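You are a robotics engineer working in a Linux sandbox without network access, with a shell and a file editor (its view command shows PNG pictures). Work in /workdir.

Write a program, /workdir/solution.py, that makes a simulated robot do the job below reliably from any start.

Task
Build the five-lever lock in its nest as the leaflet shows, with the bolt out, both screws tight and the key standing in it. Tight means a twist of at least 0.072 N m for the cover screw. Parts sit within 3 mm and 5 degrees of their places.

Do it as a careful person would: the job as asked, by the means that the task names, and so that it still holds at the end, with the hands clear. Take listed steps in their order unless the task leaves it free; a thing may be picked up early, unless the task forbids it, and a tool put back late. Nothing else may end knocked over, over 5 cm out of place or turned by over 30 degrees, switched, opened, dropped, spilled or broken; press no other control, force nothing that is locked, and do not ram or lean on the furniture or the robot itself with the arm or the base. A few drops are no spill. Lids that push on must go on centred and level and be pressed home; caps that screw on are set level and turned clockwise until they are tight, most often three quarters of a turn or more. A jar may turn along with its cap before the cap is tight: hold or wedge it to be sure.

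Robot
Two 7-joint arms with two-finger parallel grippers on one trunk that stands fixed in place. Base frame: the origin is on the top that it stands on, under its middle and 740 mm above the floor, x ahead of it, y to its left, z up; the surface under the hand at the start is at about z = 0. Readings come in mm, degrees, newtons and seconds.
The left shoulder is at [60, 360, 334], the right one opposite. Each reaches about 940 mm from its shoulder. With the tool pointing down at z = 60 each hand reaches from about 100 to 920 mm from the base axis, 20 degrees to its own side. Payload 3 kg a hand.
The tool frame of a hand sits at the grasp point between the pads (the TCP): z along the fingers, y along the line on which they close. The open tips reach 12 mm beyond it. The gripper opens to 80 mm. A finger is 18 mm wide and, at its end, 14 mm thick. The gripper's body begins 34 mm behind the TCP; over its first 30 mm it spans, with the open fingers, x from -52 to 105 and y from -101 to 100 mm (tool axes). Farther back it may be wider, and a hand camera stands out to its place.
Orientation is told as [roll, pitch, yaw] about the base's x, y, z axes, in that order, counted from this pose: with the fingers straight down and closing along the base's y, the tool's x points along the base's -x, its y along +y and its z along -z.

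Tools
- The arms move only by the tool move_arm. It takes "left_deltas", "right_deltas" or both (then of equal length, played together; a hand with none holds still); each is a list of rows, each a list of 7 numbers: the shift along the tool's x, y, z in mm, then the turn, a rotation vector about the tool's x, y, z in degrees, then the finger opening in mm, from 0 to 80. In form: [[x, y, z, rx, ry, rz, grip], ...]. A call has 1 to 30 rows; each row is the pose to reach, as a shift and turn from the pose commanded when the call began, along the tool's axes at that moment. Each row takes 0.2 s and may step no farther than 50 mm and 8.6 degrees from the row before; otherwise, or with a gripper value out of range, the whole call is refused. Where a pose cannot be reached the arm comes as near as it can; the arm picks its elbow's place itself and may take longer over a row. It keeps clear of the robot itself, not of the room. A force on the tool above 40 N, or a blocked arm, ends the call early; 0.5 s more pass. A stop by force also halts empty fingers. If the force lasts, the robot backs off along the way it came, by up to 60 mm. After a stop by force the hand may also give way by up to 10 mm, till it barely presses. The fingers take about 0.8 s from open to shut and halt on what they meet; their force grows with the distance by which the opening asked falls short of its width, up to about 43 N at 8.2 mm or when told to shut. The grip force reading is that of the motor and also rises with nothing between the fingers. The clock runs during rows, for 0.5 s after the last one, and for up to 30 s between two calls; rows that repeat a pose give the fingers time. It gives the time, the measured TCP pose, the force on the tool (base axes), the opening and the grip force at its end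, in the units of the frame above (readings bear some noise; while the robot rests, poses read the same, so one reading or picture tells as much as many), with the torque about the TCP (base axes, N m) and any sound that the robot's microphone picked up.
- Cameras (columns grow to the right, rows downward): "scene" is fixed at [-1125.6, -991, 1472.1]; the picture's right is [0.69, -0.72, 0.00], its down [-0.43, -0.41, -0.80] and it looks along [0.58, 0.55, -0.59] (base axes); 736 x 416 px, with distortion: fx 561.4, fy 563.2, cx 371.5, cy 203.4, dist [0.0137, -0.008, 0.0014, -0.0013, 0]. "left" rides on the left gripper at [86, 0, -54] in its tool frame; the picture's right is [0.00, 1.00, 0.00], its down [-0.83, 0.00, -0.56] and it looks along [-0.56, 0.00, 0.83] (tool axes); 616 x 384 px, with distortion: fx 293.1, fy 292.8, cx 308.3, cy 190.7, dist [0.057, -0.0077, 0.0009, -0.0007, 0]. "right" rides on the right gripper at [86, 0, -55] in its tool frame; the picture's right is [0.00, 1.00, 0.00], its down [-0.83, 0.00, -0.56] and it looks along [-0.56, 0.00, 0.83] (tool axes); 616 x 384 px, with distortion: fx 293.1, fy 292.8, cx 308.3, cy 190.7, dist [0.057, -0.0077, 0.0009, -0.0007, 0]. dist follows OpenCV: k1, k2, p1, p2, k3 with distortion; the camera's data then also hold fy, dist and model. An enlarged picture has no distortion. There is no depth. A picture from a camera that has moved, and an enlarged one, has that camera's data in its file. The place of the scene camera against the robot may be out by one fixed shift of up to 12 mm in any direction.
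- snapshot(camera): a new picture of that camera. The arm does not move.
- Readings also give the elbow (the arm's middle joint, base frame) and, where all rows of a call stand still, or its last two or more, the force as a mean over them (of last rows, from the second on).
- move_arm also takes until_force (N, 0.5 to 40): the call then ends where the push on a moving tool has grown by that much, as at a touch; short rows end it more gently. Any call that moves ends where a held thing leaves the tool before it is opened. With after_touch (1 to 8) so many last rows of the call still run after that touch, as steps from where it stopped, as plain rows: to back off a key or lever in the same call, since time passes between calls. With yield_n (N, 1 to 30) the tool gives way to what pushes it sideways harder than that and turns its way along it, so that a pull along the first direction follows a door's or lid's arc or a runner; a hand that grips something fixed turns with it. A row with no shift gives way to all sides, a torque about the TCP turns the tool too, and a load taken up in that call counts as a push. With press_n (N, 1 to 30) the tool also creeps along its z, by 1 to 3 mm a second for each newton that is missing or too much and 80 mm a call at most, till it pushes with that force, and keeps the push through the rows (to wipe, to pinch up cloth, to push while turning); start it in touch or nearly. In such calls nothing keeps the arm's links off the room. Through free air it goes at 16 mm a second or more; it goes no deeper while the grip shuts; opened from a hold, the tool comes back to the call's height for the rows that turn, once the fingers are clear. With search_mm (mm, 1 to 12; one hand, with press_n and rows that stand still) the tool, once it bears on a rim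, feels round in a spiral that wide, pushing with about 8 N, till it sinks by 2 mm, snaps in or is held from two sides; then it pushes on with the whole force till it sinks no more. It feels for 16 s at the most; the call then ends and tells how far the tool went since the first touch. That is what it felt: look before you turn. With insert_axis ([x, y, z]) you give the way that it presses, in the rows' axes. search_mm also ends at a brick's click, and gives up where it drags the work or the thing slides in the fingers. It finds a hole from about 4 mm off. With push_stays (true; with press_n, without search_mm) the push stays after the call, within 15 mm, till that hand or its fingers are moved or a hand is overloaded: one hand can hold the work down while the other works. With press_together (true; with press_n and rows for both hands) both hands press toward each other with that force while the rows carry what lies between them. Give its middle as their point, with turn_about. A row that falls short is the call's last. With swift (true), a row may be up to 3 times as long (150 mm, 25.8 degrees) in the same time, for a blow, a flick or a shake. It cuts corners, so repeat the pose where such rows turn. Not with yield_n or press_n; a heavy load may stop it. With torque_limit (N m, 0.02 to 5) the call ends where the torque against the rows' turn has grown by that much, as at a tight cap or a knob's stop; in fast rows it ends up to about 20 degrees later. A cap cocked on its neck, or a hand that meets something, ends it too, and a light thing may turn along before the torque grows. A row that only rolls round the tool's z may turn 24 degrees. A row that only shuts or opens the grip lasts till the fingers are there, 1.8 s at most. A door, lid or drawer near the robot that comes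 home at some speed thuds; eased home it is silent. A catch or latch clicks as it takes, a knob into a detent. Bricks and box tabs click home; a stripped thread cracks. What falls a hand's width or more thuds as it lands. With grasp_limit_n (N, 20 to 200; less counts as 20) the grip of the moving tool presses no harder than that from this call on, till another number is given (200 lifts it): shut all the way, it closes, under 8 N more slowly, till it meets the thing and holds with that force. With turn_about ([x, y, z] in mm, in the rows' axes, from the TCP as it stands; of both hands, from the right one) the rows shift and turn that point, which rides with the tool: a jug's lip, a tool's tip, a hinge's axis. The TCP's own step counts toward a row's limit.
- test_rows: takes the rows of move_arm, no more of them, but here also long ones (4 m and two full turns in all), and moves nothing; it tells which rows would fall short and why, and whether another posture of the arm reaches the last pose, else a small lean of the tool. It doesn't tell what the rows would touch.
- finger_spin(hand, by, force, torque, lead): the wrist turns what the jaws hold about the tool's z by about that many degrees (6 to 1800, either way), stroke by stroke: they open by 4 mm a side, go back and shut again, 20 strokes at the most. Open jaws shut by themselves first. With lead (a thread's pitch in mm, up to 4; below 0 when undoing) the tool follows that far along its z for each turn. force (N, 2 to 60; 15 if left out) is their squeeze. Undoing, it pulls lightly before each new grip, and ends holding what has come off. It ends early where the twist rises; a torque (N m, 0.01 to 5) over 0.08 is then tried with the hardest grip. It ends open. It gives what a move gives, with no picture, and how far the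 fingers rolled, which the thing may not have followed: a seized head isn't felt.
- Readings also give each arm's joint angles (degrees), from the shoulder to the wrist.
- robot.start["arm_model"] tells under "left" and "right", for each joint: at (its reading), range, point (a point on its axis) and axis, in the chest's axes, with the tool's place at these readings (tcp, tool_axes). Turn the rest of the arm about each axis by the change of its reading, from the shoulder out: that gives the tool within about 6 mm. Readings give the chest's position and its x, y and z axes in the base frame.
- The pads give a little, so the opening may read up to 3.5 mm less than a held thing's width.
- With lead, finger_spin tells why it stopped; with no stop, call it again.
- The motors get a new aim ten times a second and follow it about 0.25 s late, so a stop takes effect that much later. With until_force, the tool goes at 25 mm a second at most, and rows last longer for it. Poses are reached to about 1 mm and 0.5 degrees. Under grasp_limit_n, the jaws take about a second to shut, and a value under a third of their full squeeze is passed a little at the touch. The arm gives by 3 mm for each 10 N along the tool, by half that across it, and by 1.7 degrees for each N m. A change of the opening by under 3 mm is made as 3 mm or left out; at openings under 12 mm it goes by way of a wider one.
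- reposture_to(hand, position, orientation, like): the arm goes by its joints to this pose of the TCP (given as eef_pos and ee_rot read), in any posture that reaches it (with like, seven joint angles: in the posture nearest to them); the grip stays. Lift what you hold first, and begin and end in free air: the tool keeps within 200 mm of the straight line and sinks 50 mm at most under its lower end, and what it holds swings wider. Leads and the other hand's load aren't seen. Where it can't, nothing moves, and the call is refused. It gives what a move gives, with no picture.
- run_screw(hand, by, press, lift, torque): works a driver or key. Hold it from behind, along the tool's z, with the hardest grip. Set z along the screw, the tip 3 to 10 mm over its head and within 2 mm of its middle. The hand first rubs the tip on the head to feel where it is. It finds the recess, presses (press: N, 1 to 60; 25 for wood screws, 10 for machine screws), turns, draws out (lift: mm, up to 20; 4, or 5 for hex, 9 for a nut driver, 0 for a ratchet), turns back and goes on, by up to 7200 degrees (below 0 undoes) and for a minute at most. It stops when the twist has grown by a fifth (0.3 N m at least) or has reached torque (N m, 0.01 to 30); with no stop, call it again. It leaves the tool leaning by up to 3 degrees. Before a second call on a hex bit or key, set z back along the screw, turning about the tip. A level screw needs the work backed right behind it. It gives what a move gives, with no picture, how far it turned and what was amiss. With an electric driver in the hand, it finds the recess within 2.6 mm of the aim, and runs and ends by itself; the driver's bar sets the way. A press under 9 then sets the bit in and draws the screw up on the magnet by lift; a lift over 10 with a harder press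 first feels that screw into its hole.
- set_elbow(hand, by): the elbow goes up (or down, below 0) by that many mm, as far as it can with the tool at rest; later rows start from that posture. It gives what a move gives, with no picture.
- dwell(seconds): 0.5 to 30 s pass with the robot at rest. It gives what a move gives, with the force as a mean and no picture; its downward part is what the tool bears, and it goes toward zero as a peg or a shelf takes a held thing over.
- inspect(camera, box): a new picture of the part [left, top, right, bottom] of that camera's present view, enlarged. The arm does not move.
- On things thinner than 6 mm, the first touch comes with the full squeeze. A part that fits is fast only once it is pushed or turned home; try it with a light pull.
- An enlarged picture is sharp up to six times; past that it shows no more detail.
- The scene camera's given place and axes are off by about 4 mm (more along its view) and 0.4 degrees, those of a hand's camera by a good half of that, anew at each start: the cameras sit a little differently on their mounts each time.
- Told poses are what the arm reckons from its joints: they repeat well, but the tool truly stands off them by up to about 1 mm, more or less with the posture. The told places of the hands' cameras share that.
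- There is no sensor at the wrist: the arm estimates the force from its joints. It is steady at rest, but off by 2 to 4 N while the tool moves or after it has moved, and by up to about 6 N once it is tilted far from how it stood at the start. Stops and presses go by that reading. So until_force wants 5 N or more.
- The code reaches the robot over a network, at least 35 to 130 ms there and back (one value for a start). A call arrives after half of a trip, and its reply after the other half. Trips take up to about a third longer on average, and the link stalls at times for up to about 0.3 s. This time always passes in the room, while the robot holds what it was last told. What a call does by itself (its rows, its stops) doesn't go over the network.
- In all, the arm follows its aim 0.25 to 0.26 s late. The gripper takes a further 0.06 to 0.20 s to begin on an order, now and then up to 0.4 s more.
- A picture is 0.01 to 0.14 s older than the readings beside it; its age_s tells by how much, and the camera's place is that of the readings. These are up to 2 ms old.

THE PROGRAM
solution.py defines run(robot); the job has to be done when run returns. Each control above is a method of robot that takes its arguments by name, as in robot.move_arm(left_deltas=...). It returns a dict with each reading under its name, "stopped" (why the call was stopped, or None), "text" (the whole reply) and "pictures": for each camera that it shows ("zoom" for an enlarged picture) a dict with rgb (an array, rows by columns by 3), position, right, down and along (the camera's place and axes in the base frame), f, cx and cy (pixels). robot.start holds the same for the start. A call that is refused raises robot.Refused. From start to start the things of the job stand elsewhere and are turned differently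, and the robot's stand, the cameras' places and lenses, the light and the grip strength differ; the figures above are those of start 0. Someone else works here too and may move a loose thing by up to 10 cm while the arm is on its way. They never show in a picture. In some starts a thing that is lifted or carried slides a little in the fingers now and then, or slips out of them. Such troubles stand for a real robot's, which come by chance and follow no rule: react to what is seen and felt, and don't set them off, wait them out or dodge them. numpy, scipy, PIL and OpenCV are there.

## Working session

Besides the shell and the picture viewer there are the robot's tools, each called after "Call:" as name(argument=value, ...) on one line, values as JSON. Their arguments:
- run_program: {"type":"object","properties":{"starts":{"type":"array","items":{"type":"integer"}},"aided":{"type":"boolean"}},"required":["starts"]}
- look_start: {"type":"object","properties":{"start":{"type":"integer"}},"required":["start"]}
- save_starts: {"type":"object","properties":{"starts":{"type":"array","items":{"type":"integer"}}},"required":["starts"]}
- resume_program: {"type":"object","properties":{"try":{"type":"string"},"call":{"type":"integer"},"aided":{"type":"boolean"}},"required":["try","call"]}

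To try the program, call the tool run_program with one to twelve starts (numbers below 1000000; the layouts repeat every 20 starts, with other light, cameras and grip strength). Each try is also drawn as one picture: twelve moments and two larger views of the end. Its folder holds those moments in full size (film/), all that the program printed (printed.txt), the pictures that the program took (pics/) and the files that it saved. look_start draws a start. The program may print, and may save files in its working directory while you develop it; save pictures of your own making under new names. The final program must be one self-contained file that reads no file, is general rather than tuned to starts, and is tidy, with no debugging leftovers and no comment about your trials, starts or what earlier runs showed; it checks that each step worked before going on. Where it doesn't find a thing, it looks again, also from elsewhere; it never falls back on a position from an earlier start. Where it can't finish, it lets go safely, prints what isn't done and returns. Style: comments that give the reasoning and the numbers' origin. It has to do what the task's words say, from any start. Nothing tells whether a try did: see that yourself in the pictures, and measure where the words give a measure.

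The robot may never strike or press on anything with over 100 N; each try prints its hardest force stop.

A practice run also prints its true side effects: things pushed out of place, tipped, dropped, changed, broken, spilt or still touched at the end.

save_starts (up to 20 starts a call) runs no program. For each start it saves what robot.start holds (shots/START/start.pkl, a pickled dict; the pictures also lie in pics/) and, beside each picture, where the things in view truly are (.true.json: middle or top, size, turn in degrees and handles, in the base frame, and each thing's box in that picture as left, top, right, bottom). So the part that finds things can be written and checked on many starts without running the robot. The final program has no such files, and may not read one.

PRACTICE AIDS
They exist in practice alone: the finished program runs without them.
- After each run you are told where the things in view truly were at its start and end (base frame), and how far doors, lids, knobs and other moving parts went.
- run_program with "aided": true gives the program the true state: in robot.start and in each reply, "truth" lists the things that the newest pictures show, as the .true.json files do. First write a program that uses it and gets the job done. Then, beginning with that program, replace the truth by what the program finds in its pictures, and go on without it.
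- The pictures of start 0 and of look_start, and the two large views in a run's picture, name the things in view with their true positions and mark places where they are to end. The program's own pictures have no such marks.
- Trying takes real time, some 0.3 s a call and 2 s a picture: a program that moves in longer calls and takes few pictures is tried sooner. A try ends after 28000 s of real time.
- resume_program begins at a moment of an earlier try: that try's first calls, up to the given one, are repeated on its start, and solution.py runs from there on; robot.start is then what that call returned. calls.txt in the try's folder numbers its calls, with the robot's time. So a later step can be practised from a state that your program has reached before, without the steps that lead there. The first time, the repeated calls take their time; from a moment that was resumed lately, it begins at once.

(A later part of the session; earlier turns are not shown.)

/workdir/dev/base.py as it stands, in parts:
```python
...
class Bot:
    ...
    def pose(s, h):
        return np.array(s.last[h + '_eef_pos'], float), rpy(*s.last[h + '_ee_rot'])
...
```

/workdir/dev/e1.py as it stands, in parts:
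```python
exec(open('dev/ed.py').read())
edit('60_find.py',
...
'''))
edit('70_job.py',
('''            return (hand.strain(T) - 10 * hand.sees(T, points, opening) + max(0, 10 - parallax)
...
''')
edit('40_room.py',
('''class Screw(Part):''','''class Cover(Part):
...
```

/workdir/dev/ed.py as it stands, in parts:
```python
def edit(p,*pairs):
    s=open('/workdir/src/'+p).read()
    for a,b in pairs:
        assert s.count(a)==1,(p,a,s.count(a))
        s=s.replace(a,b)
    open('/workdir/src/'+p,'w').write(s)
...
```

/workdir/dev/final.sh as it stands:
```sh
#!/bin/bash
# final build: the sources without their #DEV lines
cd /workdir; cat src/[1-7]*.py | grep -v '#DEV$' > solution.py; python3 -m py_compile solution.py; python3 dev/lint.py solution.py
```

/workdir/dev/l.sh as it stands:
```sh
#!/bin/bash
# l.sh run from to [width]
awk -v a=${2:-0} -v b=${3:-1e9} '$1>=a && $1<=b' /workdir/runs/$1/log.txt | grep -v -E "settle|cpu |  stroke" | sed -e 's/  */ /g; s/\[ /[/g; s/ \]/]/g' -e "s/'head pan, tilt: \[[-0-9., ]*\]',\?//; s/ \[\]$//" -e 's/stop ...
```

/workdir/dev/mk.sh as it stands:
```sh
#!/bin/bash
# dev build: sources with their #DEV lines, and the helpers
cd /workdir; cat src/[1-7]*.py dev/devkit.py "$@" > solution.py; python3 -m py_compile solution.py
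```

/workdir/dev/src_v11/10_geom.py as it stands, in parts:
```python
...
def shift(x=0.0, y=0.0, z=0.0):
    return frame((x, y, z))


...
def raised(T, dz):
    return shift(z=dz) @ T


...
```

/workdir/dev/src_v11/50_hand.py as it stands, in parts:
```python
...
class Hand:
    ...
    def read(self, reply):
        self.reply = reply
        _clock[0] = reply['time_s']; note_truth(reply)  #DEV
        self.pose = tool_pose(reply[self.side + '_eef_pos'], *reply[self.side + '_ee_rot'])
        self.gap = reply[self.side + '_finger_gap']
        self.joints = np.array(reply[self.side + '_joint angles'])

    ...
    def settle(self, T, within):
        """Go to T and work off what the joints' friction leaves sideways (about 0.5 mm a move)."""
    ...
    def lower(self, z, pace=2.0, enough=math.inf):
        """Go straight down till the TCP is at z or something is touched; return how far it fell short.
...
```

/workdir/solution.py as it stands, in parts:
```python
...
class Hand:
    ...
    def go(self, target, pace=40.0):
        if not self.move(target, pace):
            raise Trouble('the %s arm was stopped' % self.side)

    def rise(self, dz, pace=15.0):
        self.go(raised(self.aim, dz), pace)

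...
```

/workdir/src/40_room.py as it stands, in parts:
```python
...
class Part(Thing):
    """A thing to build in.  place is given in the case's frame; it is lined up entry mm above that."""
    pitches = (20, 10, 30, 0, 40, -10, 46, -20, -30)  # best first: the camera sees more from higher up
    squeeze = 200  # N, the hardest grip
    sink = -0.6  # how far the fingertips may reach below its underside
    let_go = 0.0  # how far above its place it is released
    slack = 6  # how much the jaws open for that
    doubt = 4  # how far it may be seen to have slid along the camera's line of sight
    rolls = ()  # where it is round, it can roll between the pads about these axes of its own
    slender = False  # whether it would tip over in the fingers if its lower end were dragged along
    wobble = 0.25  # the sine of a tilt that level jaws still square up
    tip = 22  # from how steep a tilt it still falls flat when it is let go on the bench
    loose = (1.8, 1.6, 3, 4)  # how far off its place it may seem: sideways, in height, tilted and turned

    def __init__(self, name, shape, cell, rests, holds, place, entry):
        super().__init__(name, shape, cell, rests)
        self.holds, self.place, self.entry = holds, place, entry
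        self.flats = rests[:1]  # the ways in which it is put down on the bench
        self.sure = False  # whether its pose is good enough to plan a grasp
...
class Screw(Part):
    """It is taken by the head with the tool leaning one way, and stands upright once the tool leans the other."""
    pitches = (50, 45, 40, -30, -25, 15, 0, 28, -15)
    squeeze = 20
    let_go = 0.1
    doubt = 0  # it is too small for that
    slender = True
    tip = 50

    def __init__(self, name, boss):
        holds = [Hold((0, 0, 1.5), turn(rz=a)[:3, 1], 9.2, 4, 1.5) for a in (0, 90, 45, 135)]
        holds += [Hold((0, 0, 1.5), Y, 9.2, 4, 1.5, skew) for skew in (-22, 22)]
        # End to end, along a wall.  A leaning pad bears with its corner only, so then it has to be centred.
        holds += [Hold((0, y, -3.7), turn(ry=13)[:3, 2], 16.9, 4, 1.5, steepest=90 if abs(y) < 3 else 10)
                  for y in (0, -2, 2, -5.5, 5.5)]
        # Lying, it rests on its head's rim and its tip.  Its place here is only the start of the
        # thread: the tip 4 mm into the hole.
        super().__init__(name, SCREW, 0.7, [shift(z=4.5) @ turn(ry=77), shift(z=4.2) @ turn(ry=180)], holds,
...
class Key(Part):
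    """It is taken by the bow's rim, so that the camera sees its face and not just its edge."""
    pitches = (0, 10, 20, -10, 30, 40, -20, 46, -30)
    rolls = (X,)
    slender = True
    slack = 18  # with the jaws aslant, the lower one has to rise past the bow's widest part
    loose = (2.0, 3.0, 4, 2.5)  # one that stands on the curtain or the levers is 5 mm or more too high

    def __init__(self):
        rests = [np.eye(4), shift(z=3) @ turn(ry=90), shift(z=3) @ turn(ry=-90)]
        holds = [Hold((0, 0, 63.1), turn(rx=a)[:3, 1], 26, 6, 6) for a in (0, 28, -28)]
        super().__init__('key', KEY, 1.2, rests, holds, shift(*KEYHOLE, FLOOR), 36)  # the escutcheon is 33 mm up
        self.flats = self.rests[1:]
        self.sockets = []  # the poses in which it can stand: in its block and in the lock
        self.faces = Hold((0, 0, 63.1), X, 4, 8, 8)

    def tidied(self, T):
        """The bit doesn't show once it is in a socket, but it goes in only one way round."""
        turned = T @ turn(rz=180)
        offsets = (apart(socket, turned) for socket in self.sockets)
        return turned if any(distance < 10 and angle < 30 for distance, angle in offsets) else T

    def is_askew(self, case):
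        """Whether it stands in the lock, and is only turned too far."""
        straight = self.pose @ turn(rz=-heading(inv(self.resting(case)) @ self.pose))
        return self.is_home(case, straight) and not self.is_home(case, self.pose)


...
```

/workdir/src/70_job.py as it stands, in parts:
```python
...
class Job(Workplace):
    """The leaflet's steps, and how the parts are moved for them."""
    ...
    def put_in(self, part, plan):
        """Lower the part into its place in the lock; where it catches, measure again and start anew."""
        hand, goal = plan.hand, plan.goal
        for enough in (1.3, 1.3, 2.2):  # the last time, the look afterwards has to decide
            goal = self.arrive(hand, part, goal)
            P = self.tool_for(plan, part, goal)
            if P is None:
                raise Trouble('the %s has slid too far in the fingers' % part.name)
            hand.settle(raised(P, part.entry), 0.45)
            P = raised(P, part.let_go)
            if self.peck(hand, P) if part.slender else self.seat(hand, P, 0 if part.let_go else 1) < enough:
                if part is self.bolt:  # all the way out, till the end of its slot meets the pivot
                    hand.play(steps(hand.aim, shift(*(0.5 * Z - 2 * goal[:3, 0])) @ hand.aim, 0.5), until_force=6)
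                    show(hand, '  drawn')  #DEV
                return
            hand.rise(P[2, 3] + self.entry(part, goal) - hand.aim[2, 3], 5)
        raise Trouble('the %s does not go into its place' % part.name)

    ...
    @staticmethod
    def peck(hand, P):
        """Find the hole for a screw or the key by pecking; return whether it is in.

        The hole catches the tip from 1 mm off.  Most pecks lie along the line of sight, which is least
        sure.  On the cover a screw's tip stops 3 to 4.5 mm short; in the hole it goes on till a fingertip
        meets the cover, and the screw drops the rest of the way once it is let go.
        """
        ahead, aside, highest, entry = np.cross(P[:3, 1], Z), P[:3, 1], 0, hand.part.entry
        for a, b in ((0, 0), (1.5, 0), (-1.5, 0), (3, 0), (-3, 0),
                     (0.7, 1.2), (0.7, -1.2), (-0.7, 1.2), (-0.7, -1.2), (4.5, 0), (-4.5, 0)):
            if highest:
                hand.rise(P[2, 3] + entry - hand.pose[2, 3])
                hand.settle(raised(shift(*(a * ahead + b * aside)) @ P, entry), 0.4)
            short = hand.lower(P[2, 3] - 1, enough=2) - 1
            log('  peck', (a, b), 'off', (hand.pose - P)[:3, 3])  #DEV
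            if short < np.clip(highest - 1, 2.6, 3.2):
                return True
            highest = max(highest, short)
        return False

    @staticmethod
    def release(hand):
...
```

```bash
cd /workdir && cat > dev/d9.py <<'E'
ONLY=['curtain','cover','key']
_peck=Job.peck
def _p(hand,P):
    e=(2.3,0,0) if P[1,3]>120 else (0,2.3,0)
    P=shift(*e)@P; hand.settle(raised(P,hand.part.entry),0.4)
    return _peck(hand,P)
Job.peck=staticmethod(_p)
E
dev/mk.sh dev/d9.py
```

```text
(no output)
```

Call:
run_program(starts=[253,209])

```text
start 253: the program ran to its end; ended at 168 s after 137 calls; force stops 0; side effects: none; picture: runs/072_start253/film.png
truly, at the start (base frame, mm): deadbolt middle [256.0, -80.0, 9.0], turned -105.0 degrees; red-dot lever middle [307.0, 299.0, 13.0], turned -1.0 degrees; green-dot lever middle [310.0, 468.0, 13.0], turned -3.0 degrees; white-dot lever middle [309.0, 238.0, 13.0], turned 7.0 degrees; blue-dot lever middle [310.0, 413.0, 13.0], turned -1.0 degrees; black-dot lever middle [310.0, 354.0, 13.0], turned 3.0 degrees; keyhole curtain middle [202.0, 200.0, 9.0], turned -86.0 degrees; lock cover middle [380.0, -62.0, 7.0], turned -81.0 degrees; lever key middle [266.0, -273.0, 41.0], turned -90.0 degrees; cover screw middle [240.0, -359.0, 4.0], turned -106.0 degrees; cover screw middle [268.0, -34.0, 22.0], turned -61.0 degrees; leaflet middle [509.0, 328.0, 133.0], turned -88.0 degrees; yellow screwdriver middle [544.0, -65.0, 15.0], turned -66.0 degrees; stock carton middle [650.0, -340.0, 45.0], turned -95.0 degrees
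truly, at the end (base frame, mm): deadbolt middle [256.0, -80.0, 9.0], turned -105.0 degrees; red-dot lever middle [307.0, 299.0, 13.0], turned -1.0 degrees; green-dot lever middle [310.0, 468.0, 13.0], turned -3.0 degrees; white-dot lever middle [309.0, 238.0, 13.0], turned 7.0 degrees; blue-dot lever middle [310.0, 413.0, 13.0], turned -1.0 degrees; black-dot lever middle [310.0, 354.0, 13.0], turned 3.0 degrees; lock cover middle [303.0, 99.0, 37.0], turned -90.0 degrees; lever key middle [284.0, 97.0, 49.0], turned -90.0 degrees; cover screw middle [240.0, -359.0, 4.0], turned -106.0 degrees; cover screw middle [268.0, -34.0, 22.0], turned -61.0 degrees; lock case middle [303.0, 98.0, 20.0], turned -90.0 degrees; leaflet middle [509.0, 328.0, 133.0], turned -88.0 degrees; yellow screwdriver middle [544.0, -65.0, 15.0], turned -66.0 degrees
the bolt is not out
not done: check the bolt

start 209: the program ran to its end; ended at 277 s after 216 calls; force stops 0; side effects: none; picture: runs/072_start209/film.png
truly, at the start (base frame, mm): deadbolt middle [59.0, -202.0, 9.0], turned -178.0 degrees; red-dot lever middle [310.0, 348.0, 13.0], turned 2.0 degrees; green-dot lever middle [310.0, 517.0, 13.0], turned -3.0 degrees; white-dot lever middle [310.0, 291.0, 13.0], turned 1.0 degrees; blue-dot lever middle [310.0, 463.0, 13.0], turned -1.0 degrees; black-dot lever middle [310.0, 404.0, 13.0], turned 3.0 degrees; keyhole curtain middle [415.0, 72.0, 9.0], turned -64.0 degrees; lock cover middle [130.0, 31.0, 7.0], turned 139.0 degrees; lever key middle [266.0, -223.0, 41.0], turned -90.0 degrees; leaflet middle [581.0, 359.0, 133.0], turned -90.0 degrees; yellow screwdriver middle [515.0, 3.0, 15.0], turned -77.0 degrees; stock carton middle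 [650.0, -290.0, 45.0], turned -95.0 degrees; lock case middle [303.0, 148.0, 20.0], turned -90.0 degrees
truly, at the end (base frame, mm): deadbolt middle [59.0, -202.0, 9.0], turned -178.0 degrees; red-dot lever middle [310.0, 348.0, 13.0], turned 2.0 degrees; green-dot lever middle [310.0, 517.0, 13.0], turned -3.0 degrees; white-dot lever middle [310.0, 291.0, 13.0], turned 1.0 degrees; blue-dot lever middle [310.0, 463.0, 13.0], turned -1.0 degrees; black-dot lever middle [310.0, 404.0, 13.0], turned 3.0 degrees; lock cover middle [304.0, 148.0, 37.0], turned -90.0 degrees; lever key middle [285.0, 147.0, 49.0], turned -90.0 degrees; cover screw middle [385.0, 71.0, 3.0], turned 17.0 degrees; lock case middle [303.0, 148.0, 20.0], turned -90.0 degrees; yellow screwdriver middle [515.0, 3.0, 15.0], turned -77.0 degrees; leaflet middle [581.0, 359.0, 133.0], turned -90.0 degrees
truly, parts that move: white box front wall turns from 90 (shut) to 0 (open) degrees: -0 at the start, -0 to -0 on the way, -0 at the end; white box right side turns from 90 (shut) to 0 (open) degrees: -0 at the start, -0 to -0 on the way, -0 at the end; white box left side turns from 90 (shut) to 0 (open) degrees: -0 at the start, -0 to -0 on the way, -0 at the end
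the key does not look seated
the bolt is not out
not done: check the bolt
```

```bash
cd /workdir; for r in 072_start253 072_start209; do dev/l.sh $r 0 1e9 130 | awk '/===== put in key/{f=1} /===== check/{f=0} f' | grep "plan\|peck\|held\|placed\|>>"; done
```

```text
 125.0 plan key right hold (0, 0, 63.1) pitch 46 yaw 90 -> 90 lean 46 cost 3.1 room 30.0 25.6 
 148.5 026_key_held q 0.84 [282.86 96.88 49.17 -0.51 0.24 -89.98] change [-0.41 0.07 0.02 -0.24 0.03 0.18]
 159.5 peck (0, 0) off [-0.27 0.26 0.29]
 163.0 placed key off [0.19 -0.01 -0.25 0.06 -0.03 0.47]
 163.0 >> done: put in the key
 132.2 plan key right hold (0, 0, 63.1) pitch 40 yaw 90 -> 90 lean 40 cost 2.4 room 30.0 25.7 
 167.0 025_key_held q 0.86 [283.58 147.13 50.14 0.05 -0.34 -89.99] change [-0.65 0.05 0.02 0.32 0.03 -0.26]
 174.4 peck (0, 0) off [-0.26 0.5 33.07]
 180.7 peck (1.5, 0) off [-0.46 1.6 32.87]
 187.3 peck (-1.5, 0) off [0.24 -1.1 19.37]
 196.3 peck (3, 0) off [-0.46 3.8 18.17]
 206.2 peck (-3, 0) off [-0.06 -2.3 15.17]
 213.3 peck (0.7, 1.2) off [-1.26 0.2 -0.03]
 216.4 >> the key does not look seated
 231.0 plan key right hold (0, 0, 63.1) pitch 20 yaw 109 -> 90 lean 55 cost 2.0 room 3.5 21.1 
 256.3 035_key_held q 0.82 [285.38 145.87 50.58 1.11 -1.09 -90.01] change [-0.36 -0.07 0. -0.43 -0.15 -1.61]
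 263.5 peck (0, 0) off [-0.69 0.46 -0.23]
 266.4 placed key off [1.31 0.47 -0.32 0.05 -1.16 -2.05]
 266.4 >> done: put in the key
```

```bash
cd /workdir && python3 - <<'E'
exec(open('dev/ed.py').read())
edit('70_job.py',
("""            short = hand.lower(P[2, 3] - 1, enough=2) - 1
""","""            short = hand.lower(P[2, 3] - 1, 1, 2) - 1
"""),
("""                return True
            highest = max(highest, short)
""","""                return True
            if short < highest - 4:  # the key has gone only part of the way, so it may have swung in the fingers
                break
            highest = max(highest, short)
"""))
E
cat > dev/d9.py <<'E'
ONLY=['curtain','cover','key']
_peck=Job.peck
def _p(hand,P):
    e=(2.3,0,0) if P[1,3]>120 else (0,-1.5,0)
    P=shift(*e)@P; hand.settle(raised(P,hand.part.entry),0.4)
    return _peck(hand,P)
Job.peck=staticmethod(_p)
E
dev/mk.sh dev/d9.py
```

```text
(no output)
```

Call:
run_program(starts=[253,209])

```text
start 253: the program ran to its end; ended at 262 s after 217 calls; force stops 0; side effects: none; picture: runs/073_start253/film.png
truly, at the start (base frame, mm): deadbolt middle [256.0, -80.0, 9.0], turned -105.0 degrees; red-dot lever middle [307.0, 299.0, 13.0], turned -1.0 degrees; green-dot lever middle [310.0, 468.0, 13.0], turned -3.0 degrees; white-dot lever middle [309.0, 238.0, 13.0], turned 7.0 degrees; blue-dot lever middle [310.0, 413.0, 13.0], turned -1.0 degrees; black-dot lever middle [310.0, 354.0, 13.0], turned 3.0 degrees; keyhole curtain middle [202.0, 200.0, 9.0], turned -86.0 degrees; lock cover middle [380.0, -62.0, 7.0], turned -81.0 degrees; lever key middle [266.0, -273.0, 41.0], turned -90.0 degrees; cover screw middle [240.0, -359.0, 4.0], turned -106.0 degrees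; cover screw middle [268.0, -34.0, 22.0], turned -61.0 degrees; leaflet middle [509.0, 328.0, 133.0], turned -88.0 degrees; yellow screwdriver middle [544.0, -65.0, 15.0], turned -66.0 degrees; stock carton middle [650.0, -340.0, 45.0], turned -95.0 degrees
truly, at the end (base frame, mm): deadbolt middle [256.0, -80.0, 9.0], turned -105.0 degrees; red-dot lever middle [307.0, 299.0, 13.0], turned -1.0 degrees; green-dot lever middle [310.0, 468.0, 13.0], turned -3.0 degrees; white-dot lever middle [309.0, 238.0, 13.0], turned 7.0 degrees; blue-dot lever middle [310.0, 413.0, 13.0], turned -1.0 degrees; black-dot lever middle [310.0, 354.0, 13.0], turned 3.0 degrees; lock cover middle [303.0, 98.0, 37.0], turned -90.0 degrees; lever key middle [284.0, 98.0, 49.0], turned -90.0 degrees; cover screw middle [240.0, -359.0, 4.0], turned -106.0 degrees; cover screw middle [268.0, -34.0, 22.0], turned -61.0 degrees; lock case middle [303.0, 98.0, 20.0], turned -90.0 degrees; leaflet middle [509.0, 328.0, 133.0], turned -88.0 degrees; yellow screwdriver middle [544.0, -65.0, 15.0], turned -66.0 degrees
the bolt is not out
not done: check the bolt

start 209: the program ran to its end; ended at 937 s after 584 calls; force stops 0; side effects: none; picture: runs/073_start209/film.png
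truly, at the start (base frame, mm): deadbolt middle [59.0, -202.0, 9.0], turned -178.0 degrees; red-dot lever middle [310.0, 348.0, 13.0], turned 2.0 degrees; green-dot lever middle [310.0, 517.0, 13.0], turned -3.0 degrees; white-dot lever middle [310.0, 291.0, 13.0], turned 1.0 degrees; blue-dot lever middle [310.0, 463.0, 13.0], turned -1.0 degrees; black-dot lever middle [310.0, 404.0, 13.0], turned 3.0 degrees; keyhole curtain middle [415.0, 72.0, 9.0], turned -64.0 degrees; lock cover middle [130.0, 31.0, 7.0], turned 139.0 degrees; lever key middle [266.0, -223.0, 41.0], turned -90.0 degrees; leaflet middle [581.0, 359.0, 133.0], turned -90.0 degrees; yellow screwdriver middle [515.0, 3.0, 15.0], turned -77.0 degrees; stock carton middle [650.0, -290.0, 45.0], turned -95.0 degrees; lock case middle [303.0, 148.0, 20.0], turned -90.0 degrees
truly, at the end (base frame, mm): deadbolt middle [59.0, -202.0, 9.0], turned -178.0 degrees; red-dot lever middle [310.0, 348.0, 13.0], turned 2.0 degrees; green-dot lever middle [310.0, 517.0, 13.0], turned -3.0 degrees; white-dot lever middle [310.0, 291.0, 13.0], turned 1.0 degrees; blue-dot lever middle [310.0, 463.0, 13.0], turned -1.0 degrees; black-dot lever middle [310.0, 404.0, 13.0], turned 3.0 degrees; lock cover middle [304.0, 148.0, 37.0], turned -90.0 degrees; lever key middle [285.0, 147.0, 49.0], turned -92.0 degrees; cover screw middle [385.0, 71.0, 3.0], turned 17.0 degrees; lock case middle [303.0, 148.0, 20.0], turned -90.0 degrees; yellow screwdriver middle [515.0, 3.0, 15.0], turned -77.0 degrees; leaflet middle [581.0, 359.0, 133.0], turned -90.0 degrees
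truly, parts that move: white box front wall turns from 90 (shut) to 0 (open) degrees: -0 at the start, -0 to -0 on the way, -0 at the end; white box right side turns from 90 (shut) to 0 (open) degrees: -0 at the start, -0 to -0 on the way, -0 at the end; white box left side turns from 90 (shut) to 0 (open) degrees: -0 at the start, -0 to -0 on the way, -0 at the end
the curtain is not where it was
the key does not go into its place
the key is not where it was
the key is not where it was
the key is not where it was
the right arm was stopped on its way
the bolt is not out
not done: check the bolt
```

```bash
cd /workdir; for r in 073_start253 073_start209; do dev/l.sh $r 0 1e9 130 | awk '/===== put in key/{f=1} /===== check/{f=0} f' | grep "plan\|peck\|held\|placed\|>>"; done
```

```text
 128.5 plan key right hold (0, 0, 63.1) pitch 46 yaw 90 -> 90 lean 46 cost 3.1 room 30.0 25.7 
 153.0 026_key_held q 0.84 [284.4 97.01 50.28 0.15 -0.13 -90.01] change [-0.19 0.12 0.02 0.22 -0.06 -0.23]
 161.8 peck (0, 0) off [0.47 -0.33 34.06]
 166.3 peck (1.5, 0) off [-0.03 2.27 34.06]
 171.6 peck (-1.5, 0) off [-0.23 -0.33 34.06]
 179.1 peck (3, 0) off [-0.43 3.97 33.96]
 189.0 peck (-3, 0) off [0.27 -3.33 21.46]
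 194.1 029_key_held q 0.63 [286.77 88.04 46.66 -4.88 -7.4 -91.22] change [0.01 -1.14 4.37 2.16 7.7 0.93]
 202.7 peck (0, 0) off [-0.62 0.5 29.98]
 208.7 peck (1.5, 0) off [0.08 2.1 29.58]
 214.4 peck (-1.5, 0) off [-0.02 -0.7 29.58]
 220.8 peck (3, 0) off [0.28 3.1 29.38]
 232.7 peck (-3, 0) off [0.28 -2. 16.68]
 237.9 032_key_held q 0.94 [286.86 86.28 55.08 -3.45 -9.11 -88.99] change [-0.21 0.83 -3.65 3.12 8.62 -1.56]
 253.3 peck (0, 0) off [-0.77 0.25 -0.39]
 256.4 placed key off [-0.34 0.08 0.75 0.39 0.55 0.38]
 256.4 >> done: put in the key
 147.0 plan key right hold (0, 0, 63.1) pitch 40 yaw 90 -> 90 lean 40 cost 2.4 room 30.0 25.7 
 183.8 033_key_held q 0.88 [283.39 145.28 49.27 0.14 -0.91 -89.74] change [-0.75 0.1 0.02 0.51 0.38 -0.56]
 191.0 peck (0, 0) off [-0.17 0.1 34.25]
 196.4 peck (1.5, 0) off [0.43 1.2 34.25]
 204.1 peck (-1.5, 0) off [-0.87 -1.9 33.95]
 209.5 peck (3, 0) off [-0.17 3.7 33.95]
 219.6 peck (-3, 0) off [-0.37 -2.5 21.25]
 224.6 036_key_held q 0.73 [282.61 135.76 49.12 -5.68 -6.61 -90.37] change [-0.09 -0.08 1.61 0.65 7.71 0.24]
 235.4 peck (0, 0) off [0.3 0.41 32.06]
 240.4 peck (1.5, 0) off [-0.4 1.91 31.96]
 245.9 peck (-1.5, 0) off [-0.1 -1.09 32.16]
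 254.2 peck (3, 0) off [-0.8 2.61 31.86]
 264.2 peck (-3, 0) off [0.4 -1.99 19.46]
 269.2 039_key_held q 0.72 [283.5 134.74 51.68 -5.92 -7.22 -90.3] change [-0.08 0.04 -0.41 1.07 8.24 -0.34]
 278.4 peck (0, 0) off [0.04 0.58 32.99]
 286.2 peck (1.5, 0) off [-0.16 2.28 32.79]
 292.0 peck (-1.5, 0) off [0.04 -1.12 32.89]
 297.7 peck (3, 0) off [-0.26 3.58 32.89]
 306.7 peck (-3, 0) off [-0.46 -1.62 19.99]
 308.0 >> the key does not go into its place
 417.9 plan key right hold (0, 0, 63.1) pitch 20 yaw 90 -> -90 lean 8 cost 5.0 room 30.0 27.0 
 433.6 >> the key is not where it was
 584.0 plan key left hold (0, 0, 63.1) pitch 10 yaw 180 -> -90 lean 9 cost 2.2 room 30.0 26.7 
 597.6 >> the key is not where it was
 655.6 plan key left hold (0, 0, 63.1) pitch 10 yaw 180 -> -90 lean 11 cost 1.8 room 30.0 25.7 
 666.9 >> the key is not where it was
 807.1 plan key right hold (0, 0, 63.1) pitch 40 yaw 140 -> -119 lean 55 cost 6.2 room 2.0 8.3 
 816.2 plan key right hold (0, 0, 63.1) pitch 46 yaw 140 -> -114 lean 51 cost 6.7 room 2.0 8.8 
 849.4 >> the right arm was stopped on its way
 880.5 plan key right hold (0, 0, 63.1) pitch 40 yaw 169 -> 90 lean 50 cost 4.2 room 1.7 19.5 
 910.9 160_key_held q 0.84 [284.24 145.98 49.09 1.21 -0.12 -90.86] change [0.26 -0.1 0.01 0.89 -1.03 -1.06]
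 922.0 peck (0, 0) off [-0.45 -0.35 -0.13]
 925.2 placed key off [-0.13 0.26 -0.58 0.08 0.07 -1.71]
 925.2 >> done: put in the key
```

```bash
cd /workdir && python3 - <<'E'
exec(open('dev/ed.py').read())
edit('70_job.py',
("""        for enough in (1.3, 1.3, 2.2):  # the last time, the look afterwards has to decide
""","""        for attempt, pecks in enumerate(part.pecks):
            enough = 1.3 if attempt < 2 else 2.2  # at last, the look afterwards has to decide
"""),
("""if self.peck(hand, P) if part.slender else self.seat""","""if self.peck(hand, P, pecks) if pecks else self.seat"""),
("""    def peck(hand, P):
        \"\"\"Find the hole for a screw or the key by pecking; return whether it is in.

        The hole catches the tip from 1 mm off.  Most pecks lie along the line of sight, which is least
        sure.  On the cover a screw's tip stops 3 to 4.5 mm short; in the hole it goes on till a fingertip
        meets the cover, and the screw drops the rest of the way once it is let go.
        \"\"\"
""","""    def peck(hand, P, pecks):
        \"\"\"Feeling round would tip a screw or the key over in the fingers, so they peck; return whether it is in.

        On the cover a screw's tip stops 3 to 4.5 mm short; in the hole it goes on till a fingertip
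        meets the cover, and the screw drops the rest of the way once it is let go.
        \"\"\"
"""),
("""        for a, b in ((0, 0), (1.5, 0), (-1.5, 0), (3, 0), (-3, 0),
                     (0.7, 1.2), (0.7, -1.2), (-0.7, 1.2), (-0.7, -1.2), (4.5, 0), (-4.5, 0)):
            if highest:
                hand.rise(P[2, 3] + entry - hand.pose[2, 3])
""","""        for a, b in pecks:
            if highest:
                hand.rise(P[2, 3] + entry - hand.pose[2, 3])
            if a or b:
"""),
("""            if short < highest - 4:  # the key has gone only part of the way, so it may have swung in the fingers
                break
""",""))
edit('40_room.py',
("""    slender = False  # whether it would tip over in the fingers if its lower end were dragged along
""","""    pecks = [[]] * 3  # for each attempt, the offsets (ahead, aside) at which to try its place; with none, it feels round
"""),
("""    doubt = 0  # it is too small for that
    slender = True
""","""    doubt = 0  # it is too small for that
    # The hole catches the tip from 1 mm off.  Most pecks lie along the line of sight, which is least sure.
    pecks = [[(0, 0), (1.5, 0), (-1.5, 0), (3, 0), (-3, 0),
              (0.7, 1.2), (0.7, -1.2), (-0.7, 1.2), (-0.7, -1.2), (4.5, 0), (-4.5, 0)]] * 3
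"""),
("""    rolls = (X,)
    slender = True
""","""    rolls = (X,)
    # The keyhole catches the tip from 1.5 mm off.  A touch swings it in the fingers, so each peck is measured anew.
    pecks = [[(0, 0)], [(1.5, 0)], [(0.7, 1.2)], [(0.7, -1.2)], [(-1.5, 0)]]
"""))
E
dev/final.sh | tail -3; awk 'length>120' solution.py; sed -n '/def put_in/,/def tool_for/p;/def peck/,/def release/p' solution.py; grep -c slender solution.py; cp solution.py dev/final_v2.py; cp -r src dev/src_v12
```

```text
unused in tidied {'self'}
UNDEFINED self in top
2593 lines
    pecks = [[]] * 3  # for each attempt, the offsets (ahead, aside) at which to try its place; with none, it feels round
    def put_in(self, part, plan):
        """Lower the part into its place in the lock; where it catches, measure again and start anew."""
        hand, goal = plan.hand, plan.goal
        for attempt, pecks in enumerate(part.pecks):
            enough = 1.3 if attempt < 2 else 2.2  # at last, the look afterwards has to decide
            goal = self.arrive(hand, part, goal)
            P = self.tool_for(plan, part, goal)
            if P is None:
                raise Trouble('the %s has slid too far in the fingers' % part.name)
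            hand.settle(raised(P, part.entry), 0.45)
            P = raised(P, part.let_go)
            if self.peck(hand, P, pecks) if pecks else self.seat(hand, P, 0 if part.let_go else 1) < enough:
                if part is self.bolt:  # all the way out, till the end of its slot meets the pivot
                    hand.play(steps(hand.aim, shift(*(0.5 * Z - 2 * goal[:3, 0])) @ hand.aim, 0.5), until_force=6)
                return
            hand.rise(P[2, 3] + self.entry(part, goal) - hand.aim[2, 3], 5)
        raise Trouble('the %s does not go into its place' % part.name)

    def tool_for(self, plan, part, goal):
    def peck(hand, P, pecks):
        """Feeling round would tip a screw or the key over in the fingers, so they peck; return whether it is in.

        On the cover a screw's tip stops 3 to 4.5 mm short; in the hole it goes on till a fingertip
        meets the cover, and the screw drops the rest of the way once it is let go.
        """
        ahead, aside, highest, entry = np.cross(P[:3, 1], Z), P[:3, 1], 0, hand.part.entry
        for a, b in pecks:
            if highest:
                hand.rise(P[2, 3] + entry - hand.pose[2, 3])
            if a or b:
                hand.settle(raised(shift(*(a * ahead + b * aside)) @ P, entry), 0.4)
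            short = hand.lower(P[2, 3] - 1, 1, 2) - 1
            if short < np.clip(highest - 1, 2.6, 3.2):
                return True
            highest = max(highest, short)
        return False

    @staticmethod
    def release(hand):
0
```

```bash
cd /workdir && python3 - <<'E'
exec(open('dev/ed.py').read())
edit('40_room.py',("# for each attempt, the offsets (ahead, aside) at which to try its place; with none, it feels round","# for each attempt, where (ahead, aside) to peck for its place; if nowhere, it feels round"))
E
dev/final.sh | tail -1; awk 'length>120' solution.py; cp solution.py dev/final_v2.py; for d in runs/070_* runs/069_* runs/067_*; do echo $d $(stat -c %y $d/solution.py $d/calls.txt $d/film.png | cut -c12-19) $(ls -t --time-style=+%T -l $d/pics | sed -n '2p;$p' | awk '{print $6}'); done
```

```text
2593 lines
runs/070_start241 07:30:46 00:00:00 00:00:00 00:00:00 00:00:00
runs/070_start246 07:31:03 00:00:00 00:00:00 00:00:00 00:00:00
runs/070_start253 07:31:02 00:00:00 00:00:00 00:00:00 00:00:00
runs/070_start256 07:30:46 00:00:00 00:00:00 00:00:00 00:00:00
runs/070_start257 07:30:47 00:00:00 00:00:00 00:00:00 00:00:00
runs/070_start258 07:30:44 00:00:00 00:00:00 00:00:00 00:00:00
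runs/069_start240 07:05:28 00:00:00 00:00:00 00:00:00 00:00:00
runs/069_start241 07:05:29 00:00:00 00:00:00 00:00:00 00:00:00
runs/067_start221 06:00:36 00:00:00 00:00:00 00:00:00 00:00:00
runs/067_start226 06:00:16 00:00:00 00:00:00 00:00:00 00:00:00
runs/067_start230 06:00:38 00:00:00 00:00:00 00:00:00 00:00:00
runs/067_start233 06:00:13 00:00:00 00:00:00 00:00:00 00:00:00
runs/067_start236 06:00:40 00:00:00 00:00:00 00:00:00 00:00:00
runs/067_start237 06:00:16 00:00:00 00:00:00 00:00:00 00:00:00
runs/067_start239 06:00:11 00:00:00 00:00:00 00:00:00 00:00:00
```

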